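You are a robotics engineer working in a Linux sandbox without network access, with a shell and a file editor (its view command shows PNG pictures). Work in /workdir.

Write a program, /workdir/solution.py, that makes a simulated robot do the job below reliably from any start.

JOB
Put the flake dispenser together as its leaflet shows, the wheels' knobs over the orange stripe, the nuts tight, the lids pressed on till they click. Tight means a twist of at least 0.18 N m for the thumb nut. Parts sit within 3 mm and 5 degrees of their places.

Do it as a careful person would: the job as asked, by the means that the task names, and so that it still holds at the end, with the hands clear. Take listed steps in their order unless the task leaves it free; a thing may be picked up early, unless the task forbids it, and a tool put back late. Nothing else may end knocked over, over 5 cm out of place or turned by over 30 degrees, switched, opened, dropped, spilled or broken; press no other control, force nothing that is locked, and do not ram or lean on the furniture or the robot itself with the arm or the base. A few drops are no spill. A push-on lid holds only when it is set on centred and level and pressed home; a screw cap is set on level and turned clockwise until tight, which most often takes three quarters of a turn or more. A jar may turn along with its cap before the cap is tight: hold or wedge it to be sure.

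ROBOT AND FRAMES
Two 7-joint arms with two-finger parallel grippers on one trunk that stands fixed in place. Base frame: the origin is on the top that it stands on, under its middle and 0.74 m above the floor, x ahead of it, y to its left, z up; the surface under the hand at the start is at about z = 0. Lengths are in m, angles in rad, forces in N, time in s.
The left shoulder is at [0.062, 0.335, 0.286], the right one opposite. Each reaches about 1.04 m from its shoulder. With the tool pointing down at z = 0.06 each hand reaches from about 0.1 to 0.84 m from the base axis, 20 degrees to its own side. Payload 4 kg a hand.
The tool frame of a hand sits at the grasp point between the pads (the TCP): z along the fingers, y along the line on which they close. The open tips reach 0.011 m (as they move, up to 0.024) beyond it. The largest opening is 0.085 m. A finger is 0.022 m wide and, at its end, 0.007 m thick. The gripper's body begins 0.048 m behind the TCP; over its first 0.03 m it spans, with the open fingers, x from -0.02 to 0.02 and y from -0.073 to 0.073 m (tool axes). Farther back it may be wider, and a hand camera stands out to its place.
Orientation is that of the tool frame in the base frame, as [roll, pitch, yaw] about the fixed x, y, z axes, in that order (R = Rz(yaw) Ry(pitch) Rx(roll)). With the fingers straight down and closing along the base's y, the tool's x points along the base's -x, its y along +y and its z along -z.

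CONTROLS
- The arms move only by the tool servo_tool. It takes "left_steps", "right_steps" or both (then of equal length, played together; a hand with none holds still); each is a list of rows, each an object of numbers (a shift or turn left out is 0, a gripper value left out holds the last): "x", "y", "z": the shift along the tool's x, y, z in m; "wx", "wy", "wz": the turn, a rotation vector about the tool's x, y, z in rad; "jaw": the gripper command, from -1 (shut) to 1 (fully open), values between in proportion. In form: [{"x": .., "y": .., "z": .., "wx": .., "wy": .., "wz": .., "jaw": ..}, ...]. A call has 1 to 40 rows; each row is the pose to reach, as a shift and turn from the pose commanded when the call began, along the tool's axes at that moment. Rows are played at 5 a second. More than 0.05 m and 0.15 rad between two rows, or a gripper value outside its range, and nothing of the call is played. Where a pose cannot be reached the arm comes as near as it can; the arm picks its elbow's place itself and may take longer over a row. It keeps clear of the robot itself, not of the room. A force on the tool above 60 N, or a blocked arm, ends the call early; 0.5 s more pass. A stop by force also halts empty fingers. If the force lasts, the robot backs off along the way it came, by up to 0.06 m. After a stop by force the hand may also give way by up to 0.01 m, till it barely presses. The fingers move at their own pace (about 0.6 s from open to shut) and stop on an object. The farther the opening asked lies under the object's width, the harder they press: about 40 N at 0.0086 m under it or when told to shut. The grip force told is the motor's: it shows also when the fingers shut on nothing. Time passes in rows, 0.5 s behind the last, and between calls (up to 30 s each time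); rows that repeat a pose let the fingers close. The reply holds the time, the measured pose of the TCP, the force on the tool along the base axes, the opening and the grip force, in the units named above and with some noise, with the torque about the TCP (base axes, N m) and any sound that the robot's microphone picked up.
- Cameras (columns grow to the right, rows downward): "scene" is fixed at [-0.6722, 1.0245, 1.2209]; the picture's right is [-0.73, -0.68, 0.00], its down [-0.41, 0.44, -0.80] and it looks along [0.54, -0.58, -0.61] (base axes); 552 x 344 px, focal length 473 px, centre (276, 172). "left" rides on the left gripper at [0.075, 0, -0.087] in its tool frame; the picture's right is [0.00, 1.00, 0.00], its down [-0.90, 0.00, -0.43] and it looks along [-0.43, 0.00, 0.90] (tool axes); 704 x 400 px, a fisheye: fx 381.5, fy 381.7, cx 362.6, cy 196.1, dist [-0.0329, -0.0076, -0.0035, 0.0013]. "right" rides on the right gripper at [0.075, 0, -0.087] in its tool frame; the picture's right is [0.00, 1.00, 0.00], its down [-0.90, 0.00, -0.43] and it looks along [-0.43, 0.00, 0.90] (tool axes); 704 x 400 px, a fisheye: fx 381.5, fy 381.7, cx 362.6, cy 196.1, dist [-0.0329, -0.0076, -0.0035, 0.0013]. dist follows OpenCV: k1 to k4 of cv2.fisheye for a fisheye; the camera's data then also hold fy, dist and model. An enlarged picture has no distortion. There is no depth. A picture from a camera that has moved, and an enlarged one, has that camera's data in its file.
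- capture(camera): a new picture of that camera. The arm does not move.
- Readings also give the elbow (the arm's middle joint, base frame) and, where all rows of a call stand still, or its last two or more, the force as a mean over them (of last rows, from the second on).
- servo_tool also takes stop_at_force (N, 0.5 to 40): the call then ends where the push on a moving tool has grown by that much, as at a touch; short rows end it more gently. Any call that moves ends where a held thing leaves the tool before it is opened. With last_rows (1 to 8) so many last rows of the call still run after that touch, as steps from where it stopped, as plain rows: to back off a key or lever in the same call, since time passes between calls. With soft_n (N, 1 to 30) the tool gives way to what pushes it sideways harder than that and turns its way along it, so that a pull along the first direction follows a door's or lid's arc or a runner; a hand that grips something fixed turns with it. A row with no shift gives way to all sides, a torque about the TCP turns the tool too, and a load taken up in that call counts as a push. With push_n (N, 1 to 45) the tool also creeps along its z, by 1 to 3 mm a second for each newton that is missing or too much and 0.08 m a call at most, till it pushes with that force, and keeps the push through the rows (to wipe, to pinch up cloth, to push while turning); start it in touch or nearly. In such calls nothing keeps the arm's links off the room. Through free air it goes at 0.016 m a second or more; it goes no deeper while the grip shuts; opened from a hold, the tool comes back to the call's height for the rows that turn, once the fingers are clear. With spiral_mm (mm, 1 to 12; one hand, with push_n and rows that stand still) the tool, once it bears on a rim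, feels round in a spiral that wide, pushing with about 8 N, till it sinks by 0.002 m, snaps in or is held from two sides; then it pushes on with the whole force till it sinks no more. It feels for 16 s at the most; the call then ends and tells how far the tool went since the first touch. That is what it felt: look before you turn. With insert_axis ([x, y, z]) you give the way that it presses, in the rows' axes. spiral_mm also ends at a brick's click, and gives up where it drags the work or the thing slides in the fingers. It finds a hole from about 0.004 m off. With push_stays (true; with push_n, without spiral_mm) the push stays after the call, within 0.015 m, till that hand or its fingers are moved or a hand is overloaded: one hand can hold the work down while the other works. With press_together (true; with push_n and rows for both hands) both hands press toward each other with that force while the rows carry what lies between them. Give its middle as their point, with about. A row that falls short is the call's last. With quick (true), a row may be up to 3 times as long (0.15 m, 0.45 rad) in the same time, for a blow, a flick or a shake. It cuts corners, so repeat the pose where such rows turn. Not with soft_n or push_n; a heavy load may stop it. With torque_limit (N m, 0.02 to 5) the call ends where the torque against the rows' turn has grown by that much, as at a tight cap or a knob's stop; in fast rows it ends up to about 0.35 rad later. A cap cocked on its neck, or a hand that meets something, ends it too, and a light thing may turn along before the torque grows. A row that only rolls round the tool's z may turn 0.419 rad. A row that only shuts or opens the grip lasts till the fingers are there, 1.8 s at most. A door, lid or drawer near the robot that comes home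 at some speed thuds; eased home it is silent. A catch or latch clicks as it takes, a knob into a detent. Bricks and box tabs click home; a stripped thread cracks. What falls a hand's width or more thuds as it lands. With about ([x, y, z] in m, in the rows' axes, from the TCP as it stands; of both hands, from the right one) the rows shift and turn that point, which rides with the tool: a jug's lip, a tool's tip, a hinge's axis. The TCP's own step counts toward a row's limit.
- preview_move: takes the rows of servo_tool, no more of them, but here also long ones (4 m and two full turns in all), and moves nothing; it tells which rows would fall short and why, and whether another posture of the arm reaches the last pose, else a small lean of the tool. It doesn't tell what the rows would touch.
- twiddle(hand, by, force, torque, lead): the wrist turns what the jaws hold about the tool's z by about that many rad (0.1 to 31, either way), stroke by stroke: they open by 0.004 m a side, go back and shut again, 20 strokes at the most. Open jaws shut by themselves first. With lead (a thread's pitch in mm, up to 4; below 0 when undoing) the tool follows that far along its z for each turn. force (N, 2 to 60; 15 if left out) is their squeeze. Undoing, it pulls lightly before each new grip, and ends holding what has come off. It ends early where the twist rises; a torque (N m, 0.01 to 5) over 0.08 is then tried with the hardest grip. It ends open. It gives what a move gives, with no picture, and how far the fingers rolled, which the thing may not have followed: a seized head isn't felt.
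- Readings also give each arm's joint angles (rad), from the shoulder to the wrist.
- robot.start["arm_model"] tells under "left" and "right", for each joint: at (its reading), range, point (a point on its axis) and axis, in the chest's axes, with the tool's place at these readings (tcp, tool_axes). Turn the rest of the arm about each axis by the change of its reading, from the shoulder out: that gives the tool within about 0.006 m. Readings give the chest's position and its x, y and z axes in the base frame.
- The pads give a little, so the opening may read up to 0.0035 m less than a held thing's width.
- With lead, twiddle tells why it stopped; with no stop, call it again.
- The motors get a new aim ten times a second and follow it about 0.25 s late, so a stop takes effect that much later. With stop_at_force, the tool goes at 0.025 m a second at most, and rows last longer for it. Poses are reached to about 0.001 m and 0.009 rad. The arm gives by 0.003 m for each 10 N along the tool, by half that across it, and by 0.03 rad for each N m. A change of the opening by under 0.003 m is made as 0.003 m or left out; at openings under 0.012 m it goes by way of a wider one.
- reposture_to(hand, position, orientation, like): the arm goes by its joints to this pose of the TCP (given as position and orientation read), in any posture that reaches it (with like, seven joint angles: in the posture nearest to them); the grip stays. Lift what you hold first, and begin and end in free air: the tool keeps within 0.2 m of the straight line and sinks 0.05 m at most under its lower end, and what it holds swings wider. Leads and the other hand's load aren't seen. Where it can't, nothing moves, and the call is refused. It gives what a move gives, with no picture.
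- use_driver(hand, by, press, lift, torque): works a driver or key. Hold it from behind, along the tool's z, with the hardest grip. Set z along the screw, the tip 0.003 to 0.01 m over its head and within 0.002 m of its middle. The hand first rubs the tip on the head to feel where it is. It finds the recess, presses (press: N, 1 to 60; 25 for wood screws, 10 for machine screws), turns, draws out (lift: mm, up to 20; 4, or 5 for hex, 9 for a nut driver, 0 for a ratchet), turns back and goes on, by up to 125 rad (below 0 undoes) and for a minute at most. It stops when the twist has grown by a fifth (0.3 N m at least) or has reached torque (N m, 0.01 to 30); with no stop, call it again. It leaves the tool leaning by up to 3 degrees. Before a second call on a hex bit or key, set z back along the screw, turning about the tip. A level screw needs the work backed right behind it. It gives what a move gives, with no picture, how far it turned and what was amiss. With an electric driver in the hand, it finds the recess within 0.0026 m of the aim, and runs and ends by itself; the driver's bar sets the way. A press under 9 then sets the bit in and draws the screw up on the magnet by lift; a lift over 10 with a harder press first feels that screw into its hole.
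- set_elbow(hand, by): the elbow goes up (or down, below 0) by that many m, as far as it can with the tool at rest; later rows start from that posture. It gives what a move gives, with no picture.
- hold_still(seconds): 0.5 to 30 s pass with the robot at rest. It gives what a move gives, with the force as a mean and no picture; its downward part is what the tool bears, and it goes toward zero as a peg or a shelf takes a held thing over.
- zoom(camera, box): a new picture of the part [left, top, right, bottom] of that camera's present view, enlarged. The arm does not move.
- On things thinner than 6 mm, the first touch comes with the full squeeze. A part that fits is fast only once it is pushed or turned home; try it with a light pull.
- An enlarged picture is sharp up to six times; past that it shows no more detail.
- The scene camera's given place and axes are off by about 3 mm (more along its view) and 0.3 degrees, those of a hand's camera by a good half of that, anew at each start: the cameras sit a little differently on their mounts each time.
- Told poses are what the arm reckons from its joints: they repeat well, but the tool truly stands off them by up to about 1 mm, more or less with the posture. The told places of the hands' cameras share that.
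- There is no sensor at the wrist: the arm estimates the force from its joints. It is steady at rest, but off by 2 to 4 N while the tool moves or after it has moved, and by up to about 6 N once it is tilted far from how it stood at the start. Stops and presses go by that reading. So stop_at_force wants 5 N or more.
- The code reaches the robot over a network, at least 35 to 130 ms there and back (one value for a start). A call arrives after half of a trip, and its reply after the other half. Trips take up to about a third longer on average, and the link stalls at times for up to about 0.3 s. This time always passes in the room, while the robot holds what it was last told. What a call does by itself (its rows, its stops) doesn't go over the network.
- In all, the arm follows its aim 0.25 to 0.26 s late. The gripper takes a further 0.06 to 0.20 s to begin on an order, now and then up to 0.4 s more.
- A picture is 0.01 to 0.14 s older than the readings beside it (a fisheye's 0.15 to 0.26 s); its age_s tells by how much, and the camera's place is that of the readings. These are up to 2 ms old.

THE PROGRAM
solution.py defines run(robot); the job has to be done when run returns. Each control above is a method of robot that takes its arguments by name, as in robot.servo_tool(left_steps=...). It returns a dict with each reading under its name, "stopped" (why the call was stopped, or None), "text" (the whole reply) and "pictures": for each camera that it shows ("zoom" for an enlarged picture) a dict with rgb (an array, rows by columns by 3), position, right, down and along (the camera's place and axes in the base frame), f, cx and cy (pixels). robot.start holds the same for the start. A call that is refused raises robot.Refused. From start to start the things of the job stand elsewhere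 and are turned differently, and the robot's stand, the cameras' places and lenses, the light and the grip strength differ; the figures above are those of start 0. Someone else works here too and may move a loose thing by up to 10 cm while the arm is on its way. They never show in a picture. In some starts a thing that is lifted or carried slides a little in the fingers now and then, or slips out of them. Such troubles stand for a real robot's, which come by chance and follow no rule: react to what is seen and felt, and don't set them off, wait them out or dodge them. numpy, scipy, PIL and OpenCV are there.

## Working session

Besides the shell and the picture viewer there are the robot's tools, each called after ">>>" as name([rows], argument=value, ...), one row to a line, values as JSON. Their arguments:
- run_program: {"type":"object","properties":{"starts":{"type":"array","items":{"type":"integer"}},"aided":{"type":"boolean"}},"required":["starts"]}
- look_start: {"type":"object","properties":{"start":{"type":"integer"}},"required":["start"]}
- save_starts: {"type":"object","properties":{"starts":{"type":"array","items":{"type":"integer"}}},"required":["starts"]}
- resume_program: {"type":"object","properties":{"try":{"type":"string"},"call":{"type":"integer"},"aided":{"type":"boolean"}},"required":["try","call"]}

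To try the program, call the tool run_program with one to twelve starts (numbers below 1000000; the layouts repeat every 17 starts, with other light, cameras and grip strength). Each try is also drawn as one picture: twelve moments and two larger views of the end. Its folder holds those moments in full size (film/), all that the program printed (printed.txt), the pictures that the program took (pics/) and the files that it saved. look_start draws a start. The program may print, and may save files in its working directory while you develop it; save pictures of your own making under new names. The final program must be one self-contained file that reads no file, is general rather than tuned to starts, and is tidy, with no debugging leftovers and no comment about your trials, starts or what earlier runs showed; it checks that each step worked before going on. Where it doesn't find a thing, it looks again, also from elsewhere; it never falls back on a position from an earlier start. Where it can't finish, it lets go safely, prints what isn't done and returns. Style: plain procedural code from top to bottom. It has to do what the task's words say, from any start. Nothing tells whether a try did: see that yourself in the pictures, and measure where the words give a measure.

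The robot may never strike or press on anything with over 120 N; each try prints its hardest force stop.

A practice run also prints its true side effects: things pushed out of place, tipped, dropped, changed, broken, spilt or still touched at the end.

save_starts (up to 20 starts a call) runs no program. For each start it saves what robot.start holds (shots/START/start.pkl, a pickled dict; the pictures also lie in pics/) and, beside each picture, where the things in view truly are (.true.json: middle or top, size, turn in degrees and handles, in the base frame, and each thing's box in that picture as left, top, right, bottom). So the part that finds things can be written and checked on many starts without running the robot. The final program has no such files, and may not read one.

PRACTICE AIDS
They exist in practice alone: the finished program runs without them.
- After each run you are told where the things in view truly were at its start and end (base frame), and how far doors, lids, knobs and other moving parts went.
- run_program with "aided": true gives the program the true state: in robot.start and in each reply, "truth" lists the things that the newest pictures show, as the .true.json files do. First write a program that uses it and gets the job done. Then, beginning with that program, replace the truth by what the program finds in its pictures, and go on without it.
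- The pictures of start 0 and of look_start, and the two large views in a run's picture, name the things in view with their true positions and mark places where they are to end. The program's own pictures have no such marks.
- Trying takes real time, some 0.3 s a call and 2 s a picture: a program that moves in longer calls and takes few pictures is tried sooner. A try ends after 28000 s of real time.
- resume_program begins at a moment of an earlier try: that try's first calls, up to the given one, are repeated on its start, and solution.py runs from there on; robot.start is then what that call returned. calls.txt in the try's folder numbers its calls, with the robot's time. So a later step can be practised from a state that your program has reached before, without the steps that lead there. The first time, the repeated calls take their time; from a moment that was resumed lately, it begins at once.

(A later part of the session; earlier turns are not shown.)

>>> run_program(starts=[0,4,6,8,9,27,11,12,15])

```text
start 0: the program ran to its end; ended at 62 s after 40 calls; force stops 0; side effects: none; picture: runs/007_start0/film.png
truly, at the start (base frame, m): dispenser base middle [0.305, 0.023, 0.057], turned -4.0 degrees; crumb catcher middle [0.363, 0.303, 0.018], turned -93.0 degrees; bridge plate middle [0.453, 0.298, 0.026], turned -93.0 degrees; pillar middle [0.367, 0.476, 0.01], turned 6.0 degrees; chute middle [0.349, -0.25, 0.045], turned -89.0 degrees; paddle wheel middle [0.263, -0.271, 0.026], turned -89.0 degrees; hopper middle [0.439, -0.248, 0.058], turned -89.0 degrees; pillar middle [0.438, 0.127, 0.01], turned -177.0 degrees; chute middle [0.273, -0.468, 0.043], turned 180.0 degrees; paddle wheel middle [0.265, -0.411, 0.026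], turned -89.0 degrees; hopper middle [0.443, -0.428, 0.058], turned -89.0 degrees; thumb nut middle [0.28, 0.34, 0.016], turned -93.0 degrees; hopper lid middle [0.351, -0.34, 0.025], turned -89.0 degrees; thumb nut middle [0.303, 0.286, 0.016], turned -98.0 degrees; hopper lid middle [0.441, -0.338, 0.025], turned -89.0 degrees; dispenser leaflet middle [0.603, 0.016, 0.133], turned -94.0 degrees
truly, at the end (base frame, m): dispenser base middle [0.305, 0.023, 0.057], turned -4.0 degrees; crumb catcher middle [0.363, 0.303, 0.018], turned -93.0 degrees; bridge plate middle [0.453, 0.298, 0.026], turned -93.0 degrees; pillar middle [0.367, 0.476, 0.01], turned 6.0 degrees; chute middle [0.349, -0.25, 0.045], turned -89.0 degrees; paddle wheel middle [0.263, -0.271, 0.026], turned -89.0 degrees; hopper middle [0.439, -0.248, 0.058], turned -89.0 degrees; pillar middle [0.438, 0.127, 0.01], turned -177.0 degrees; chute middle [0.273, -0.468, 0.043], turned 180.0 degrees; paddle wheel middle [0.265, -0.411, 0.026], turned -89.0 degrees; hopper middle [0.443, -0.428, 0.058], turned -89.0 degrees; thumb nut middle [0.28, 0.34, 0.016], turned -93.0 degrees; hopper lid middle [0.351, -0.34, 0.025], turned -89.0 degrees; thumb nut middle [0.303, 0.286, 0.016], turned -98.0 degrees; hopper lid middle [0.441, -0.338, 0.025], turned -89.0 degrees; hopper board middle [0.351, -0.34, 0.014], turned -89.0 degrees

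start 4: the program ran to its end; ended at 51 s after 40 calls; force stops 0; side effects: none; picture: runs/007_start4/film.png
truly, at the start (base frame, m): dispenser base middle [0.341, 0.015, 0.05], turned -35.0 degrees; crumb catcher middle [0.347, 0.301, 0.011], turned -84.0 degrees; bridge plate middle [0.437, 0.311, 0.019], turned -84.0 degrees; pillar middle [0.321, 0.41, 0.036], turned 31.0 degrees; chute middle [0.326, -0.306, 0.036], turned 125.0 degrees; paddle wheel middle [0.348, -0.179, 0.019], turned 171.0 degrees; hopper middle [0.497, -0.197, 0.051], turned -83.0 degrees; pillar middle [0.273, 0.197, 0.036], turned -84.0 degrees; chute middle [0.447, -0.499, 0.019], turned -172.0 degrees; paddle wheel middle [0.34, -0.377, 0.019], turned -83.0 degrees; hopper middle [0.518, -0.376, 0.051], turned -83.0 degrees; thumb nut middle [0.259, 0.324, 0.009], turned -84.0 degrees; hopper lid middle [0.418, -0.297, 0.018], turned -83.0 degrees; thumb nut middle [0.291, 0.276, 0.009], turned 166.0 degrees; hopper lid middle [0.507, -0.287, 0.018], turned -83.0 degrees; hopper board middle [0.418, -0.297, 0.007], turned -83.0 degrees
truly, at the end (base frame, m): dispenser base middle [0.341, 0.015, 0.05], turned -35.0 degrees; crumb catcher middle [0.347, 0.301, 0.011], turned -84.0 degrees; bridge plate middle [0.437, 0.311, 0.019], turned -84.0 degrees; pillar middle [0.321, 0.41, 0.036], turned 31.0 degrees; chute middle [0.326, -0.306, 0.036], turned 125.0 degrees; paddle wheel middle [0.348, -0.179, 0.019], turned 171.0 degrees; hopper middle [0.497, -0.197, 0.051], turned -83.0 degrees; pillar middle [0.273, 0.197, 0.036], turned -84.0 degrees; chute middle [0.447, -0.499, 0.019], turned -172.0 degrees; paddle wheel middle [0.34, -0.377,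 0.019], turned -83.0 degrees; hopper middle [0.518, -0.376, 0.051], turned -83.0 degrees; thumb nut middle [0.259, 0.324, 0.009], turned -84.0 degrees; hopper lid middle [0.418, -0.297, 0.018], turned -83.0 degrees; thumb nut middle [0.291, 0.276, 0.009], turned 166.0 degrees; hopper lid middle [0.507, -0.287, 0.018], turned -83.0 degrees; pillar board middle [0.352, 0.301, 0.004], turned -84.0 degrees

start 6: the program ran to its end; ended at 52 s after 40 calls; force stops 1, the hardest at 60 N; side effects: none; picture: runs/007_start6/film.png
truly, at the start (base frame, m): dispenser base middle [0.334, 0.055, 0.05], turned 26.0 degrees; crumb catcher middle [0.352, 0.315, 0.011], turned -89.0 degrees; bridge plate middle [0.442, 0.316, 0.019], turned -89.0 degrees; pillar middle [0.424, 0.486, 0.028], turned -65.0 degrees; chute middle [0.293, -0.095, 0.019], turned 16.0 degrees; paddle wheel middle [0.3, -0.224, 0.019], turned -87.0 degrees; hopper middle [0.501, -0.083, 0.023], turned -1.0 degrees; pillar middle [0.296, 0.217, 0.036], turned -51.0 degrees; chute middle [0.353, -0.499, 0.019], turned -100.0 degrees; paddle wheel middle [0.307, -0.364, 0.019], turned -87.0 degrees; hopper middle [0.485, -0.375, 0.051], turned -87.0 degrees; thumb nut middle [0.276, 0.387, 0.009], turned -73.0 degrees; hopper lid middle [0.391, -0.29, 0.018], turned -87.0 degrees; thumb nut middle [0.364, 0.208, 0.009], turned -65.0 degrees; hopper lid middle [0.48, -0.285, 0.018], turned -87.0 degrees; dispenser leaflet middle [0.643, 0.029, 0.126], turned -88.0 degrees
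truly, at the end (base frame, m): dispenser base middle [0.334, 0.055, 0.05], turned 26.0 degrees; crumb catcher middle [0.352, 0.315, 0.011], turned -89.0 degrees; bridge plate middle [0.442, 0.316, 0.019], turned -89.0 degrees; pillar middle [0.424, 0.486, 0.028], turned -65.0 degrees; chute middle [0.293, -0.095, 0.019], turned 16.0 degrees; paddle wheel middle [0.3, -0.224, 0.019], turned -87.0 degrees; hopper middle [0.501, -0.083, 0.023], turned -1.0 degrees; pillar middle [0.296, 0.217, 0.036], turned -51.0 degrees; chute middle [0.353, -0.499, 0.019], turned -100.0 degrees; paddle wheel middle [0.307, -0.364, 0.019], turned -87.0 degrees; hopper middle [0.485, -0.375, 0.051], turned -87.0 degrees; thumb nut middle [0.276, 0.387, 0.009], turned -73.0 degrees; hopper lid middle [0.391, -0.29, 0.018], turned -87.0 degrees; thumb nut middle [0.364, 0.208, 0.009], turned -65.0 degrees; hopper lid middle [0.48, -0.285, 0.018], turned -87.0 degrees; pillar board middle [0.357, 0.315, 0.004], turned -89.0 degrees

start 8: the program ran to its end; ended at 65 s after 40 calls; force stops 0; side effects: none; picture: runs/007_start8/film.png
truly, at the start (base frame, m): dispenser base middle [0.281, -0.021, 0.054], turned 178.0 degrees; crumb catcher middle [0.319, 0.278, 0.015], turned -77.0 degrees; bridge plate middle [0.428, 0.263, 0.023], turned -87.0 degrees; pillar middle [0.363, 0.42, 0.032], turned -18.0 degrees; chute middle [0.302, -0.263, 0.042], turned -93.0 degrees; paddle wheel middle [0.214, -0.278, 0.023], turned -93.0 degrees; hopper middle [0.392, -0.269, 0.055], turned -93.0 degrees; pillar middle [0.259, 0.158, 0.04], turned -87.0 degrees; chute middle [0.291, -0.443, 0.042], turned -93.0 degrees; paddle wheel middle [0.206, -0.418, 0.023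], turned -93.0 degrees; hopper middle [0.199, -0.499, 0.049], turned -144.0 degrees; thumb nut middle [0.334, 0.139, 0.013], turned -69.0 degrees; hopper lid middle [0.297, -0.353, 0.022], turned -93.0 degrees; thumb nut middle [0.255, 0.22, 0.013], turned -87.0 degrees; hopper lid middle [0.386, -0.359, 0.022], turned -93.0 degrees; dispenser leaflet middle [0.586, -0.098, 0.13], turned -94.0 degrees
truly, at the end (base frame, m): dispenser base middle [0.281, -0.021, 0.054], turned 178.0 degrees; crumb catcher middle [0.319, 0.278, 0.015], turned -77.0 degrees; bridge plate middle [0.428, 0.263, 0.023], turned -87.0 degrees; pillar middle [0.363, 0.42, 0.032], turned -18.0 degrees; chute middle [0.302, -0.263, 0.042], turned -93.0 degrees; paddle wheel middle [0.214, -0.278, 0.023], turned -93.0 degrees; hopper middle [0.392, -0.269, 0.055], turned -93.0 degrees; pillar middle [0.259, 0.158, 0.04], turned -87.0 degrees; chute middle [0.291, -0.443, 0.042], turned -93.0 degrees; paddle wheel middle [0.206, -0.418, 0.023], turned -93.0 degrees; hopper middle [0.199, -0.499, 0.049], turned -144.0 degrees; thumb nut middle [0.334, 0.139, 0.013], turned -69.0 degrees; hopper lid middle [0.297, -0.353, 0.022], turned -93.0 degrees; thumb nut middle [0.255, 0.22, 0.013], turned -87.0 degrees; hopper lid middle [0.386, -0.359, 0.022], turned -93.0 degrees; hopper board middle [0.297, -0.353, 0.011], turned -93.0 degrees

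start 9: the program ran to its end; ended at 62 s after 40 calls; force stops 2, the hardest at 60 N; side effects: none; picture: runs/007_start9/film.png
truly, at the start (base frame, m): dispenser base middle [0.296, 0.043, 0.056], turned -134.0 degrees; crumb catcher middle [0.333, 0.328, 0.017], turned -82.0 degrees; bridge plate middle [0.422, 0.341, 0.025], turned -82.0 degrees; pillar middle [0.26, 0.439, 0.042], turned -79.0 degrees; chute middle [0.31, -0.285, 0.042], turned 29.0 degrees; paddle wheel middle [0.294, -0.214, 0.024], turned -83.0 degrees; hopper middle [0.467, -0.174, 0.057], turned -83.0 degrees; pillar middle [0.271, 0.357, 0.042], turned 17.0 degrees; chute middle [0.399, -0.363, 0.044], turned -83.0 degrees; paddle wheel middle [0.31, -0.353, 0.024], turned -83.0 degrees; hopper middle [0.576, -0.446, 0.028], turned -53.0 degrees; thumb nut middle [0.308, 0.498, 0.007], turned -70.0 degrees; hopper lid middle [0.316, -0.429, 0.018], turned 94.0 degrees; thumb nut middle [0.274, 0.302, 0.015], turned -40.0 degrees; hopper lid middle [0.478, -0.263, 0.024], turned -83.0 degrees; dispenser leaflet middle [0.62, 0.076, 0.131], turned -85.0 degrees
truly, at the end (base frame, m): dispenser base middle [0.296, 0.043, 0.056], turned -134.0 degrees; crumb catcher middle [0.333, 0.328, 0.017], turned -82.0 degrees; bridge plate middle [0.422, 0.341, 0.025], turned -82.0 degrees; pillar middle [0.26, 0.439, 0.042], turned -79.0 degrees; chute middle [0.31, -0.285, 0.042], turned 29.0 degrees; paddle wheel middle [0.294, -0.214, 0.024], turned -83.0 degrees; hopper middle [0.467, -0.174, 0.057], turned -83.0 degrees; pillar middle [0.271, 0.357, 0.042], turned 17.0 degrees; chute middle [0.399, -0.363, 0.044], turned -83.0 degrees; paddle wheel middle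 [0.31, -0.353, 0.024], turned -83.0 degrees; hopper middle [0.576, -0.446, 0.028], turned -53.0 degrees; thumb nut middle [0.308, 0.498, 0.007], turned -70.0 degrees; hopper lid middle [0.316, -0.429, 0.018], turned 94.0 degrees; thumb nut middle [0.274, 0.302, 0.015], turned -40.0 degrees; hopper lid middle [0.478, -0.263, 0.024], turned -83.0 degrees; pillar board middle [0.338, 0.328, 0.01], turned -82.0 degrees

start 27: the program ran to its end; ended at 63 s after 40 calls; force stops 0; side effects: none; picture: runs/007_start27/film.png
truly, at the start (base frame, m): dispenser base middle [0.273, -0.123, 0.052], turned -20.0 degrees; crumb catcher middle [0.268, 0.186, 0.013], turned -84.0 degrees; bridge plate middle [0.358, 0.195, 0.021], turned -84.0 degrees; pillar middle [0.247, 0.291, 0.038], turned -17.0 degrees; chute middle [0.247, -0.392, 0.04], turned -94.0 degrees; paddle wheel middle [0.159, -0.406, 0.021], turned -94.0 degrees; hopper middle [0.337, -0.399, 0.053], turned -94.0 degrees; pillar middle [0.439, 0.063, 0.03], turned -87.0 degrees; chute middle [0.234, -0.572, 0.04], turned -94.0 degrees; paddle wheel middle [0.156, -0.489, 0.021], turned 41.0 degrees; hopper middle [0.324, -0.578, 0.053], turned -94.0 degrees; thumb nut middle [0.316, 0.065, 0.011], turned 94.0 degrees; hopper lid middle [0.241, -0.482, 0.02], turned -94.0 degrees; thumb nut middle [0.263, 0.048, 0.008], turned -141.0 degrees; hopper lid middle [0.33, -0.489, 0.02], turned -94.0 degrees; hopper board middle [0.241, -0.482, 0.009], turned -94.0 degrees
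truly, at the end (base frame, m): dispenser base middle [0.273, -0.123, 0.052], turned -20.0 degrees; crumb catcher middle [0.268, 0.186, 0.013], turned -84.0 degrees; bridge plate middle [0.358, 0.195, 0.021], turned -84.0 degrees; pillar middle [0.247, 0.291, 0.038], turned -17.0 degrees; chute middle [0.247, -0.392, 0.04], turned -94.0 degrees; paddle wheel middle [0.159, -0.406, 0.021], turned -94.0 degrees; hopper middle [0.337, -0.399, 0.053], turned -94.0 degrees; pillar middle [0.439, 0.063, 0.03], turned -87.0 degrees; chute middle [0.234, -0.572, 0.04], turned -94.0 degrees; paddle wheel middle [0.156, -0.489, 0.021], turned 41.0 degrees; hopper middle [0.324, -0.578, 0.053], turned -94.0 degrees; thumb nut middle [0.316, 0.065, 0.011], turned 94.0 degrees; hopper lid middle [0.241, -0.482, 0.02], turned -94.0 degrees; thumb nut middle [0.263, 0.048, 0.008], turned -141.0 degrees; hopper lid middle [0.33, -0.489, 0.02], turned -94.0 degrees; dispenser leaflet middle [0.529, -0.239, 0.128], turned -100.0 degrees

start 11: the program ran to its end; ended at 53 s after 40 calls; force stops 0; side effects: none; picture: runs/007_start11/film.png
truly, at the start (base frame, m): dispenser base middle [0.236, 0.13, 0.054], turned -2.0 degrees; crumb catcher middle [0.289, 0.379, 0.015], turned -87.0 degrees; bridge plate middle [0.379, 0.384, 0.023], turned -87.0 degrees; pillar middle [0.204, 0.516, 0.032], turned -123.0 degrees; chute middle [0.323, -0.162, 0.042], turned -87.0 degrees; paddle wheel middle [0.237, -0.187, 0.023], turned -87.0 degrees; hopper middle [0.413, -0.157, 0.055], turned -87.0 degrees; pillar middle [0.266, 0.259, 0.04], turned 154.0 degrees; chute middle [0.333, -0.342, 0.042], turned -87.0 degrees; paddle wheel middle [0.261, -0.397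, 0.021], turned -11.0 degrees; hopper middle [0.427, -0.46, 0.026], turned 94.0 degrees; thumb nut middle [0.276, 0.492, 0.013], turned 123.0 degrees; hopper lid middle [0.328, -0.252, 0.022], turned -87.0 degrees; thumb nut middle [0.324, 0.24, 0.006], turned -72.0 degrees; hopper lid middle [0.418, -0.247, 0.022], turned -87.0 degrees; dispenser leaflet middle [0.564, 0.164, 0.13], turned -86.0 degrees
truly, at the end (base frame, m): dispenser base middle [0.236, 0.13, 0.054], turned -2.0 degrees; crumb catcher middle [0.289, 0.379, 0.015], turned -87.0 degrees; bridge plate middle [0.379, 0.384, 0.023], turned -87.0 degrees; pillar middle [0.204, 0.516, 0.032], turned -123.0 degrees; chute middle [0.323, -0.162, 0.042], turned -87.0 degrees; paddle wheel middle [0.237, -0.187, 0.023], turned -87.0 degrees; hopper middle [0.413, -0.157, 0.055], turned -87.0 degrees; pillar middle [0.266, 0.259, 0.04], turned 154.0 degrees; chute middle [0.333, -0.342, 0.042], turned -87.0 degrees; paddle wheel middle [0.261, -0.397, 0.021], turned -11.0 degrees; hopper middle [0.427, -0.46, 0.026], turned 94.0 degrees; thumb nut middle [0.276, 0.492, 0.013], turned 123.0 degrees; hopper lid middle [0.328, -0.252, 0.022], turned -87.0 degrees; thumb nut middle [0.324, 0.24, 0.006], turned -72.0 degrees; hopper lid middle [0.418, -0.247, 0.022], turned -87.0 degrees; pillar board middle [0.294, 0.379, 0.008], turned -87.0 degrees

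start 12: the program ran to its end; ended at 49 s after 40 calls; force stops 0; side effects: none; picture: runs/007_start12/film.png
truly, at the start (base frame, m): dispenser base middle [0.213, 0.049, 0.048], turned -6.0 degrees; crumb catcher middle [0.288, 0.381, 0.009], turned -88.0 degrees; bridge plate middle [0.378, 0.384, 0.017], turned -88.0 degrees; pillar middle [0.187, 0.231, 0.026], turned 3.0 degrees; chute middle [0.187, -0.082, 0.017], turned -163.0 degrees; paddle wheel middle [0.199, -0.213, 0.017], turned -83.0 degrees; hopper middle [0.372, -0.171, 0.049], turned -83.0 degrees; pillar middle [0.21, 0.386, 0.034], turned 172.0 degrees; chute middle [0.306, -0.361, 0.036], turned -83.0 degrees; paddle wheel middle [0.222, -0.401, 0.017], turned 100.0 degrees; hopper middle [0.395, -0.349, 0.049], turned -83.0 degrees; thumb nut middle [0.265, 0.505, 0.007], turned -107.0 degrees; hopper lid middle [0.295, -0.271, 0.016], turned -83.0 degrees; thumb nut middle [0.235, 0.322, 0.007], turned 7.0 degrees; hopper lid middle [0.384, -0.26, 0.016], turned -83.0 degrees; dispenser leaflet middle [0.548, 0.065, 0.124], turned -88.0 degrees
truly, at the end (base frame, m): dispenser base middle [0.213, 0.049, 0.048], turned -6.0 degrees; crumb catcher middle [0.288, 0.381, 0.009], turned -88.0 degrees; bridge plate middle [0.378, 0.384, 0.017], turned -88.0 degrees; pillar middle [0.187, 0.231, 0.026], turned 3.0 degrees; chute middle [0.187, -0.082, 0.017], turned -163.0 degrees; paddle wheel middle [0.199, -0.213, 0.017], turned -83.0 degrees; hopper middle [0.372, -0.171, 0.049], turned -83.0 degrees; pillar middle [0.21, 0.386, 0.034], turned 172.0 degrees; chute middle [0.306, -0.361, 0.036], turned -83.0 degrees; paddle wheel middle [0.222, -0.401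, 0.017], turned 100.0 degrees; hopper middle [0.395, -0.349, 0.049], turned -83.0 degrees; thumb nut middle [0.265, 0.505, 0.007], turned -107.0 degrees; hopper lid middle [0.295, -0.271, 0.016], turned -83.0 degrees; thumb nut middle [0.235, 0.322, 0.007], turned 7.0 degrees; hopper lid middle [0.384, -0.26, 0.016], turned -83.0 degrees; dispenser leaflet middle [0.548, 0.065, 0.124], turned -88.0 degrees

start 15: the program ran to its end; ended at 65 s after 40 calls; force stops 0; side effects: none; picture: runs/007_start15/film.png
truly, at the start (base frame, m): dispenser base middle [0.362, 0.001, 0.052], turned 6.0 degrees; crumb catcher middle [0.38, 0.292, 0.013], turned -92.0 degrees; bridge plate middle [0.47, 0.289, 0.021], turned -92.0 degrees; pillar middle [0.256, 0.468, 0.005], turned -171.0 degrees; chute middle [0.302, -0.212, 0.038], turned 89.0 degrees; paddle wheel middle [0.28, -0.267, 0.02], turned -92.0 degrees; hopper middle [0.457, -0.253, 0.053], turned -92.0 degrees; pillar middle [0.306, 0.151, 0.03], turned 126.0 degrees; chute middle [0.361, -0.43, 0.04], turned -92.0 degrees; paddle wheel middle [0.275, -0.407, 0.02], turned -92.0 degrees; hopper middle [0.544, -0.521, 0.024], turned -134.0 degrees; thumb nut middle [0.302, 0.347, 0.011], turned -161.0 degrees; hopper lid middle [0.295, -0.334, 0.017], turned -93.0 degrees; thumb nut middle [0.318, 0.215, 0.011], turned 156.0 degrees; hopper lid middle [0.454, -0.343, 0.02], turned -92.0 degrees; hopper board middle [0.364, -0.34, 0.009], turned -92.0 degrees
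truly, at the end (base frame, m): dispenser base middle [0.362, 0.001, 0.052], turned 6.0 degrees; crumb catcher middle [0.38, 0.292, 0.013], turned -92.0 degrees; bridge plate middle [0.47, 0.289, 0.021], turned -92.0 degrees; pillar middle [0.256, 0.468, 0.005], turned -171.0 degrees; chute middle [0.302, -0.212, 0.038], turned 89.0 degrees; paddle wheel middle [0.28, -0.267, 0.02], turned -92.0 degrees; hopper middle [0.457, -0.253, 0.053], turned -92.0 degrees; pillar middle [0.306, 0.151, 0.03], turned 126.0 degrees; chute middle [0.361, -0.43, 0.04], turned -92.0 degrees; paddle wheel middle [0.275, -0.407, 0.02], turned -92.0 degrees; hopper middle [0.544, -0.521, 0.024], turned -134.0 degrees; thumb nut middle [0.302, 0.347, 0.011], turned -161.0 degrees; hopper lid middle [0.295, -0.334, 0.017], turned -93.0 degrees; thumb nut middle [0.318, 0.215, 0.011], turned 156.0 degrees; hopper lid middle [0.454, -0.343, 0.02], turned -92.0 degrees; hopper board middle [0.364, -0.34, 0.009], turned -92.0 degrees
```

```bash
cd /workdir
grep -v '^$' runs/007_start9/printed.txt | cut -c1-220; for s in 0 4 6 8 27 11 12 15; do grep -v '^$' runs/007_start$s/printed.txt | grep -v -e '^None' -e True| cut -c1-200; done
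```

```text
  [1 t=1.3] servo_tool: the left forearm leant on something, up to 19 N | stops so far: 1, the hardest at 60 N | stopped in row 3 (left hand): the force on the tool passed its limit at 60 N (the readings are from after t
  [2 t=2.4] servo_tool: the right wrist leant on something, up to 31 N | stops so far: 2, the hardest at 60 N | stopped in row 2 (right hand): the force on the tool passed its limit at 60 N (the readings are from after t
  [3 t=3.4] reposture_to: the left forearm leant on something, up to 16 N | stops so far: 3, the hardest at 60 N | stopped (left hand): the arm was blocked; the commanded pose is now the measured one
False
  [4 t=18.9] reposture_to: stops so far: 3, the hardest at 60 N
True
  [5 t=22.2] servo_tool: stops so far: 3, the hardest at 60 N
None [-0.26 -1.12 -1.   -3.38  1.93  4.89] [-0.78  0.21  0.29  1.54 -0.22  1.71  2.66] [-1.02  0.21  0.    1.54 -0.18  1.69  2.59] 22.2
  [7 t=24.2] servo_tool: stops so far: 3, the hardest at 60 N
None [ 0.91 -0.12 -1.   -5.05 -2.07  6.77] [-0.51 -0.14  0.05  1.9  -0.28  1.58  2.17] [-0.58 -0.14  0.    1.9  -0.29  1.58  2.18] 24.2
  [9 t=26.1] servo_tool: stops so far: 3, the hardest at 60 N
None [ 0.69  0.68 -0.97 -4.06 -0.07  6.77] [-0.32 -0.23 -0.45  1.94 -0.45  1.39  1.53] [ 0.29 -0.21  0.    1.96 -0.35  1.31  1.36] 26.1
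  [11 t=28.6] servo_tool: stops so far: 3, the hardest at 60 N
None [ 0.82 -0.23 -0.33 -5.86  1.73  3.  ] [ 0.13  0.17 -0.87  1.68  0.04  1.36  1.62] [ 0.87  0.09  0.    1.71 -0.09  1.36  1.77] 28.6
  [13 t=31.3] servo_tool: stops so far: 3, the hardest at 60 N
None [-0.51 -0.56 -0.05 -6.74 -1.27  1.73] [-0.15  0.01 -0.57  2.   -0.08  1.1   1.01] [ 0.43 -0.01  0.    2.02 -0.08  1.09  1.01] 31.3
  [15 t=34.4] servo_tool: stops so far: 3, the hardest at 60 N
None [-0.74  0.08  0.64  3.57 -3.27  0.27] [ 0.71  0.39 -0.25  1.33  0.17  1.4  -1.06] [ 0.88  0.37  0.    1.34  0.07  1.38 -0.97] 34.4
  [17 t=37.6] servo_tool: stops so far: 3, the hardest at 60 N
None [ 0.52  0.08 -0.5  -0.48 -3.07  0.19] [-0.53  0.34 -0.97  1.51 -0.04  1.29  1.19] [ 0.16  0.21  0.    1.54 -0.35  1.35  1.48] 37.6
  [19 t=39.6] servo_tool: stops so far: 3, the hardest at 60 N
None [ 0.49 -0.12 -0.73  1.2  -5.07 -1.69] [-0.96  0.37 -0.91  1.46 -0.05  1.47  1.66] [-0.34  0.25  0.    1.49 -0.33  1.53  1.94] 39.6
  [21 t=41.6] servo_tool: stops so far: 3, the hardest at 60 N
None [ 0.2  -0.82 -0.51 -4.   -0.07  1.13] [-1.11  0.62 -0.82  1.08  0.12  1.74  1.94] [-0.71  0.5   0.    1.12 -0.27  1.76  2.27] 41.6
  [23 t=42.6] servo_tool: stops so far: 3, the hardest at 60 N
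None [ 0.1   0.81 -0.3   3.95  1.95  4.5 ] [-0.97  0.21  0.06  1.53 -0.19  1.7   2.59] [-1.01  0.21  0.    1.53 -0.18  1.7   2.59] 42.6
  [25 t=44.6] servo_tool: stops so far: 3, the hardest at 60 N
None [ 0.43 -0.29  0.25 -0.5  -2.06 -3.01] [-0.81 -0.14 -0.2   1.89 -0.31  1.59  2.22] [-0.58 -0.14  0.    1.9  -0.29  1.58  2.18] 44.6
  [27 t=46.7] servo_tool: stops so far: 3, the hardest at 60 N
None [ 0.08 -0.79  0.33  1.5  -2.07 -3.01] [-0.65 -0.28 -0.66  1.94 -0.52  1.45  1.66] [ 0.29 -0.21  0.    1.96 -0.35  1.31  1.36] 46.7
  [29 t=49.1] servo_tool: stops so far: 3, the hardest at 60 N
None [-0.32  0.39  0.27  1.42 -1.26  1.99] [-0.1   0.26 -1.21  1.68  0.16  1.37  1.49] [ 0.87  0.09  0.    1.7  -0.09  1.36  1.77] 49.1
  [31 t=51.7] servo_tool: stops so far: 3, the hardest at 60 N
None [-0.27  0.02  0.37  0.31 -2.27  3.25] [-0.48  0.02 -0.91  1.99 -0.07  1.09  1.  ] [ 0.43 -0.01  0.    2.01 -0.08  1.09  1.  ] 51.7
  [33 t=54.9] servo_tool: stops so far: 3, the hardest at 60 N
None [-0.46 -0.1   0.15 -3.48 -2.26 -1.27] [ 0.6   0.41 -0.43  1.32  0.25  1.41 -1.12] [ 0.88  0.37  0.    1.34  0.07  1.39 -0.98] 54.9
  [35 t=58.1] servo_tool: stops so far: 3, the hardest at 60 N
None [-0.11  0.01  0.26 -1.52 -0.07 -0.19] [-0.67  0.45 -1.25  1.51  0.13  1.29  1.03] [ 0.16  0.21  0.    1.54 -0.35  1.35  1.48] 58.1
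  [37 t=60.1] servo_tool: stops so far: 3, the hardest at 60 N
None [-0.42 -0.59  0.25 -2.21 -0.07  1.69] [-1.13  0.54 -1.32  1.46  0.17  1.48  1.42] [-0.34  0.25  0.    1.48 -0.33  1.53  1.94] 60.1
  [39 t=61.9] servo_tool: stops so far: 3, the hardest at 60 N
None [-0.61 -0.99  0.19 -2.21  1.93  1.69] [-1.23  0.74 -1.2   1.09  0.34  1.77  1.75] [-0.71  0.5   0.    1.11 -0.27  1.76  2.26] 61.9
real 41 s, in calls 40 s, sim 61.9
  [1 t=1.0] servo_tool: the left forearm leant on something, up to 15 N | stops so far: 1 | stopped in row 2 (left hand): the arm was blocked; the commanded pose is now the measured one
  [2 t=2.1] servo_tool: the right wrist leant on something, up to 37 N | stops so far: 2 | stopped in row 2 (right hand): the arm was blocked; the commanded pose is now the measured one
  [3 t=6.2] reposture_to: the left forearm leant on something, up to 14 N | stops so far: 2
  [4 t=21.6] reposture_to: stops so far: 2
  [5 t=22.5] servo_tool: stops so far: 2
  [7 t=24.3] servo_tool: stops so far: 2
  [9 t=26.5] servo_tool: stops so far: 2
  [11 t=28.9] servo_tool: stops so far: 2
  [13 t=31.5] servo_tool: stops so far: 2
  [15 t=34.7] servo_tool: stops so far: 2
  [17 t=37.9] servo_tool: stops so far: 2
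  [19 t=39.7] servo_tool: stops so far: 2
  [21 t=41.7] servo_tool: stops so far: 2
  [23 t=42.7] servo_tool: stops so far: 2
  [25 t=44.5] servo_tool: stops so far: 2
  [27 t=46.5] servo_tool: stops so far: 2
  [29 t=49.0] servo_tool: stops so far: 2
  [31 t=51.6] servo_tool: stops so far: 2
  [33 t=54.7] servo_tool: stops so far: 2
  [35 t=58.1] servo_tool: stops so far: 2
  [37 t=60.0] servo_tool: stops so far: 2
  [39 t=62.0] servo_tool: stops so far: 2
real 41 s, in calls 41 s, sim 62.0
  [3 t=3.3] reposture_to: the left forearm leant on something, up to 21 N | stops so far: 1 | stopped (left hand): the arm was blocked; the commanded pose is now the measured one
False
  [4 t=8.1] reposture_to: stops so far: 1
  [5 t=11.3] servo_tool: stops so far: 1
  [7 t=13.1] servo_tool: stops so far: 1
  [9 t=15.4] servo_tool: stops so far: 1
  [11 t=17.8] servo_tool: stops so far: 1
  [13 t=20.5] servo_tool: stops so far: 1
  [15 t=23.7] servo_tool: stops so far: 1
  [17 t=27.0] servo_tool: stops so far: 1
  [19 t=28.9] servo_tool: the left wrist leant on something, up to 24 N | stops so far: 1
  [21 t=29.9] servo_tool: the left wrist leant on something, up to 62 N | hardest press of base, trunk or arm so far: 47 N | stops so far: 2 | stopped in row 2 (left hand): the arm was blocked; the co
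stopped in row 2 (left hand): the arm was blocked; the commanded pose is now the measured one [178.87   7.43  66.85 -17.   -18.15  32.2 ] [-1.09  0.46 -1.16  1.46  0.09  1.49  1.57] [-0.71  0.5   0.  
  [23 t=31.0] servo_tool: hardest press of base, trunk or arm so far: 47 N | stops so far: 2
  [25 t=32.9] servo_tool: hardest press of base, trunk or arm so far: 47 N | stops so far: 2
  [27 t=35.1] servo_tool: hardest press of base, trunk or arm so far: 47 N | stops so far: 2
  [29 t=37.6] servo_tool: hardest press of base, trunk or arm so far: 47 N | stops so far: 2
  [31 t=40.3] servo_tool: hardest press of base, trunk or arm so far: 47 N | stops so far: 2
  [33 t=43.5] servo_tool: hardest press of base, trunk or arm so far: 47 N | stops so far: 2
  [35 t=46.8] servo_tool: hardest press of base, trunk or arm so far: 47 N | stops so far: 2
  [37 t=48.7] servo_tool: hardest press of base, trunk or arm so far: 47 N | stops so far: 2
  [39 t=50.6] servo_tool: hardest press of base, trunk or arm so far: 47 N | stops so far: 2
real 37 s, in calls 36 s, sim 50.6
  [1 t=1.2] servo_tool: the left forearm leant on something, up to 33 N | stops so far: 1, the hardest at 60 N | stopped in row 3 (left hand): the force on the tool passed its limit at 60 N (the readi
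  [2 t=2.4] servo_tool: the right forearm leant on something, up to 78 N | stops so far: 2, the hardest at 60 N | stopped in row 2 (right hand): the arm was blocked; the commanded pose is now the meas
  [3 t=5.2] reposture_to: stops so far: 2, the hardest at 60 N
  [4 t=8.8] reposture_to: stops so far: 2, the hardest at 60 N
  [5 t=9.8] servo_tool: stops so far: 2, the hardest at 60 N
  [7 t=11.8] servo_tool: stops so far: 2, the hardest at 60 N
  [9 t=13.7] servo_tool: stops so far: 2, the hardest at 60 N
  [11 t=16.2] servo_tool: stops so far: 2, the hardest at 60 N
  [13 t=18.8] servo_tool: stops so far: 2, the hardest at 60 N
  [15 t=22.1] servo_tool: stops so far: 2, the hardest at 60 N
  [17 t=25.3] servo_tool: stops so far: 2, the hardest at 60 N
  [19 t=27.3] servo_tool: stops so far: 2, the hardest at 60 N
  [21 t=29.4] servo_tool: stops so far: 2, the hardest at 60 N
  [23 t=30.4] servo_tool: stops so far: 2, the hardest at 60 N
  [25 t=32.3] servo_tool: stops so far: 2, the hardest at 60 N
  [27 t=35.1] servo_tool: stops so far: 2, the hardest at 60 N
  [29 t=38.4] servo_tool: stops so far: 2, the hardest at 60 N
  [31 t=41.0] servo_tool: stops so far: 2, the hardest at 60 N
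  [33 t=44.3] servo_tool: stops so far: 2, the hardest at 60 N
  [35 t=47.6] servo_tool: stops so far: 2, the hardest at 60 N
  [37 t=49.6] servo_tool: stops so far: 2, the hardest at 60 N
  [39 t=52.2] servo_tool: stops so far: 2, the hardest at 60 N
real 39 s, in calls 38 s, sim 52.2
  [1 t=1.4] servo_tool: the left forearm leant on something, up to 65 N | stops so far: 1 | stopped in row 3 (left hand): the arm was blocked; the commanded pose is now the measured one
  [2 t=2.5] servo_tool: the right forearm leant on something, up to 60 N | hardest press of base, trunk or arm so far: 51 N | stops so far: 2 | stopped in row 2 (right hand): the arm was blocked (fore
  [3 t=7.0] reposture_to: the right forearm leant on something, up to 12 N | hardest press of base, trunk or arm so far: 51 N | stops so far: 2
  [4 t=22.4] reposture_to: the right forearm leant on something, up to 23 N | hardest press of base, trunk or arm so far: 51 N | stops so far: 2
  [5 t=23.5] servo_tool: hardest press of base, trunk or arm so far: 51 N | stops so far: 2
  [7 t=25.6] servo_tool: hardest press of base, trunk or arm so far: 51 N | stops so far: 2
  [9 t=27.6] servo_tool: hardest press of base, trunk or arm so far: 51 N | stops so far: 2
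  [11 t=30.1] servo_tool: hardest press of base, trunk or arm so far: 51 N | stops so far: 2
  [13 t=32.8] servo_tool: hardest press of base, trunk or arm so far: 51 N | stops so far: 2
  [15 t=36.1] servo_tool: hardest press of base, trunk or arm so far: 51 N | stops so far: 2
  [17 t=39.4] servo_tool: hardest press of base, trunk or arm so far: 51 N | stops so far: 2
  [19 t=41.4] servo_tool: hardest press of base, trunk or arm so far: 51 N | stops so far: 2
  [21 t=43.5] servo_tool: hardest press of base, trunk or arm so far: 51 N | stops so far: 2
  [23 t=44.6] servo_tool: hardest press of base, trunk or arm so far: 51 N | stops so far: 2
  [25 t=46.8] servo_tool: hardest press of base, trunk or arm so far: 51 N | stops so far: 2
  [27 t=48.7] servo_tool: hardest press of base, trunk or arm so far: 51 N | stops so far: 2
  [29 t=51.2] servo_tool: hardest press of base, trunk or arm so far: 51 N | stops so far: 2
  [31 t=54.0] servo_tool: hardest press of base, trunk or arm so far: 51 N | stops so far: 2
  [33 t=57.2] servo_tool: hardest press of base, trunk or arm so far: 51 N | stops so far: 2
  [35 t=60.6] servo_tool: hardest press of base, trunk or arm so far: 51 N | stops so far: 2
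  [37 t=62.5] servo_tool: hardest press of base, trunk or arm so far: 51 N | stops so far: 2
  [39 t=64.4] servo_tool: the right wrist leant on something, up to 63 N | hardest press of base, trunk or arm so far: 51 N | stops so far: 3 | stopped in row 6 (right hand): the arm was blocked; the 
stopped in row 6 (right hand): the arm was blocked; the commanded pose is now the measured one [ 17.78  -4.2    8.63  18.55  14.84 -13.41] [-1.23  0.74 -1.24  1.13  0.34  1.76  1.72] [-0.71  0.5   0. 
real 42 s, in calls 42 s, sim 64.4
  [1 t=1.6] servo_tool: the left forearm leant on something, up to 47 N | stops so far: 1 | stopped in row 4 (left hand): the arm was blocked; the commanded pose is now the measured one
  [2 t=2.9] servo_tool: the right forearm leant on something, up to 44 N | hardest press of base, trunk or arm so far: 42 N | stops so far: 2 | stopped in row 3 (right hand): the arm was blocked (fore
  [3 t=4.2] reposture_to: the left forearm leant on something, up to 52 N | hardest press of base, trunk or arm so far: 43 N | stops so far: 3 | stopped (left hand): the arm was blocked (forearm on so
False
  [4 t=19.3] reposture_to: the right wrist leant on something, up to 8 N | hardest press of base, trunk or arm so far: 43 N | stops so far: 3
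  [5 t=23.2] servo_tool: hardest press of base, trunk or arm so far: 43 N | stops so far: 3
  [7 t=25.3] servo_tool: hardest press of base, trunk or arm so far: 43 N | stops so far: 3
  [9 t=27.4] servo_tool: hardest press of base, trunk or arm so far: 43 N | stops so far: 3
  [11 t=29.8] servo_tool: hardest press of base, trunk or arm so far: 43 N | stops so far: 3
  [13 t=32.5] servo_tool: hardest press of base, trunk or arm so far: 43 N | stops so far: 3
  [15 t=35.6] servo_tool: hardest press of base, trunk or arm so far: 43 N | stops so far: 3
  [17 t=38.9] servo_tool: hardest press of base, trunk or arm so far: 43 N | stops so far: 3
  [19 t=40.8] servo_tool: hardest press of base, trunk or arm so far: 43 N | stops so far: 3
  [21 t=42.8] servo_tool: hardest press of base, trunk or arm so far: 43 N | stops so far: 3
  [23 t=43.9] servo_tool: hardest press of base, trunk or arm so far: 43 N | stops so far: 3
  [25 t=45.9] servo_tool: hardest press of base, trunk or arm so far: 43 N | stops so far: 3
  [27 t=48.1] servo_tool: hardest press of base, trunk or arm so far: 43 N | stops so far: 3
  [29 t=50.6] servo_tool: hardest press of base, trunk or arm so far: 43 N | stops so far: 3
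  [31 t=53.3] servo_tool: hardest press of base, trunk or arm so far: 43 N | stops so far: 3
  [33 t=56.5] servo_tool: hardest press of base, trunk or arm so far: 43 N | stops so far: 3
  [35 t=59.8] servo_tool: the right wrist leant on something, up to 30 N | hardest press of base, trunk or arm so far: 43 N | stops so far: 4 | stopped in row 13 (right hand): the arm was blocked; the
stopped in row 13 (right hand): the arm was blocked; the commanded pose is now the measured one [  3.59  -1.8    2.59 -11.92  -5.04  37.43] [-0.65  0.42 -1.22  1.53  0.1   1.28  1.  ] [ 0.16  0.2   0.
  [37 t=61.0] servo_tool: the right wrist leant on something, up to 37 N | hardest press of base, trunk or arm so far: 43 N | stops so far: 5 | stopped in row 3 (right hand): the arm was blocked; the 
stopped in row 3 (right hand): the arm was blocked; the commanded pose is now the measured one [145.79  -2.9   54.88 -10.19  -7.04  32.75] [-0.8   0.41 -1.25  1.55  0.09  1.31  1.13] [-0.34  0.25  0. 
  [39 t=62.4] servo_tool: the right wrist leant on something, up to 50 N | hardest press of base, trunk or arm so far: 43 N | stops so far: 6 | stopped in row 4 (right hand): the arm was blocked; the 
stopped in row 4 (right hand): the arm was blocked; the commanded pose is now the measured one [238.95  -3.    88.36  -9.84   3.94  27.98] [-1.05  0.46 -1.27  1.52  0.09  1.4   1.35] [-0.72  0.5   0. 
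real 45 s, in calls 45 s, sim 62.4
  [1 t=1.1] servo_tool: the left forearm leant on something, up to 41 N | stops so far: 1 | stopped in row 2 (left hand): the arm was blocked (forearm on something outside); the commanded pose is now 
  [2 t=2.0] servo_tool: the left forearm leant on something, up to 7 N | stops so far: 1
  [3 t=5.0] reposture_to: the left forearm leant on something, up to 12 N | stops so far: 1
  [4 t=8.7] reposture_to: stops so far: 1
  [5 t=9.8] servo_tool: stops so far: 1
  [7 t=11.9] servo_tool: stops so far: 1
  [9 t=14.2] servo_tool: stops so far: 1
  [11 t=16.8] servo_tool: stops so far: 1
  [13 t=19.6] servo_tool: stops so far: 1
  [15 t=22.9] servo_tool: stops so far: 1
  [17 t=26.3] servo_tool: stops so far: 1
  [19 t=28.5] servo_tool: stops so far: 1
  [21 t=30.7] servo_tool: stops so far: 1
  [23 t=31.9] servo_tool: stops so far: 1
  [25 t=33.9] servo_tool: stops so far: 1
  [27 t=36.1] servo_tool: stops so far: 1
  [29 t=38.7] servo_tool: stops so far: 1
  [31 t=41.5] servo_tool: stops so far: 1
  [33 t=44.8] servo_tool: stops so far: 1
  [35 t=48.2] servo_tool: stops so far: 1
  [37 t=50.3] servo_tool: stops so far: 1
  [39 t=52.4] servo_tool: stops so far: 1
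real 39 s, in calls 38 s, sim 52.4
  [1 t=2.2] servo_tool: the left forearm leant on something, up to 80 N | hardest press of base, trunk or arm so far: 70 N | stops so far: 1 | stopped in row 4 (left hand): the arm was blocked (forear
  [2 t=3.3] servo_tool: the right wrist leant on something, up to 30 N | hardest press of base, trunk or arm so far: 70 N | stops so far: 2 | stopped in row 2 (right hand): the arm was blocked (hand o
  [3 t=4.9] reposture_to: the left forearm leant on something, up to 16 N | hardest press of base, trunk or arm so far: 70 N | stops so far: 3 | stopped (left hand): the arm was blocked; the commanded
False
  [4 t=9.8] reposture_to: hardest press of base, trunk or arm so far: 70 N | stops so far: 3
  [5 t=12.9] servo_tool: hardest press of base, trunk or arm so far: 70 N | stops so far: 3
  [7 t=14.9] servo_tool: hardest press of base, trunk or arm so far: 70 N | stops so far: 3
  [9 t=16.8] servo_tool: hardest press of base, trunk or arm so far: 70 N | stops so far: 3
  [11 t=19.2] servo_tool: hardest press of base, trunk or arm so far: 70 N | stops so far: 3
  [13 t=21.8] servo_tool: hardest press of base, trunk or arm so far: 70 N | stops so far: 3
  [15 t=24.9] servo_tool: hardest press of base, trunk or arm so far: 70 N | stops so far: 3
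  [17 t=27.8] servo_tool: the left wrist leant on something, up to 45 N | hardest press of base, trunk or arm so far: 70 N | stops so far: 4 | stopped in row 12 (left hand): the arm was blocked; the c
stopped in row 12 (left hand): the arm was blocked; the commanded pose is now the measured one [  28.79   15.9    17.41   54.89  -39.01 -281.92] [-0.47  0.29 -1.02  1.58  0.01  1.21  0.78] [ 0.16  0.2
  [19 t=28.7] servo_tool: the left wrist leant on something, up to 17 N | hardest press of base, trunk or arm so far: 70 N | stops so far: 5 | stopped in row 2 (left hand): the arm was blocked; the co
stopped in row 2 (left hand): the arm was blocked; the commanded pose is now the measured one [ 215.79   17.1    85.15   56.04  -36.79 -272.18] [-0.49  0.29 -1.02  1.59  0.    1.21  0.8 ] [-0.34  0.25
  [21 t=30.3] servo_tool: the left wrist leant on something, up to 66 N | hardest press of base, trunk or arm so far: 70 N | stops so far: 6 | stopped in row 5 (left hand): the arm was blocked; the co
stopped in row 5 (left hand): the arm was blocked; the commanded pose is now the measured one [ 272.43   15.5   105.56   29.86  -18.25 -174.6 ] [-0.91  0.27 -1.03  1.61 -0.09  1.33  1.31] [-0.71  0.5 
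  [23 t=31.3] servo_tool: the left wrist leant on something, up to 9 N | hardest press of base, trunk or arm so far: 70 N | stops so far: 6
  [25 t=33.4] servo_tool: the left wrist leant on something, up to 7 N | hardest press of base, trunk or arm so far: 70 N | stops so far: 6
  [27 t=35.5] servo_tool: the left wrist leant on something, up to 6 N | hardest press of base, trunk or arm so far: 70 N | stops so far: 6
  [29 t=38.0] servo_tool: the left wrist leant on something, up to 5 N | hardest press of base, trunk or arm so far: 70 N | stops so far: 6
  [31 t=40.6] servo_tool: the left wrist leant on something, up to 5 N | hardest press of base, trunk or arm so far: 70 N | stops so far: 6
  [33 t=43.8] servo_tool: hardest press of base, trunk or arm so far: 70 N | stops so far: 6
  [35 t=46.8] servo_tool: the right wrist leant on something, up to 44 N | hardest press of base, trunk or arm so far: 70 N | stops so far: 7 | stopped in row 13 (right hand): the arm was blocked; the
stopped in row 13 (right hand): the arm was blocked; the commanded pose is now the measured one [ 19.16 -13.22  12.85 -39.17 -25.43 136.81] [-0.62  0.38 -1.23  1.57  0.12  1.23  0.85] [ 0.16  0.2   0.
  [37 t=48.0] servo_tool: the right wrist leant on something, up to 52 N | hardest press of base, trunk or arm so far: 70 N | stops so far: 8 | stopped in row 3 (right hand): the arm was blocked; the 
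stopped in row 3 (right hand): the arm was blocked; the commanded pose is now the measured one [155.19 -12.32  62.47 -22.42 -16.36 101.72] [-0.81  0.39 -1.28  1.59  0.09  1.28  1.02] [-0.34  0.25  0. 
  [39 t=49.2] servo_tool: the right wrist leant on something, up to 40 N | hardest press of base, trunk or arm so far: 70 N | stops so far: 9 | stopped in row 3 (right hand): the arm was blocked; the 
stopped in row 3 (right hand): the arm was blocked; the commanded pose is now the measured one [287.87 -11.82 110.77 -26.93 -11.99  79.87] [-0.99  0.41 -1.32  1.59  0.09  1.32  1.18] [-0.71  0.5   0. 
real 40 s, in calls 39 s, sim 49.2
  [2 t=2.1] servo_tool: the right forearm leant on something, up to 21 N | stops so far: 1 | stopped in row 3 (right hand): the arm was blocked; the commanded pose is now the measured one
  [3 t=7.0] reposture_to: the right forearm leant on something, up to 7 N | stops so far: 1
  [4 t=22.6] reposture_to: stops so far: 1
  [5 t=23.6] servo_tool: stops so far: 1
  [7 t=25.8] servo_tool: stops so far: 1
  [9 t=27.9] servo_tool: stops so far: 1
  [11 t=30.5] servo_tool: stops so far: 1
  [13 t=33.2] servo_tool: stops so far: 1
  [15 t=36.5] servo_tool: stops so far: 1
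  [17 t=39.8] servo_tool: stops so far: 1
  [19 t=41.8] servo_tool: stops so far: 1
  [21 t=43.8] servo_tool: stops so far: 1
  [23 t=45.0] servo_tool: stops so far: 1
  [25 t=47.3] servo_tool: stops so far: 1
  [27 t=49.2] servo_tool: stops so far: 1
  [29 t=51.8] servo_tool: stops so far: 1
  [31 t=54.5] servo_tool: stops so far: 1
  [33 t=57.8] servo_tool: stops so far: 1
  [35 t=61.1] servo_tool: stops so far: 1
  [37 t=63.2] servo_tool: stops so far: 1
  [39 t=65.3] servo_tool: stops so far: 1
real 42 s, in calls 41 s, sim 65.3
```

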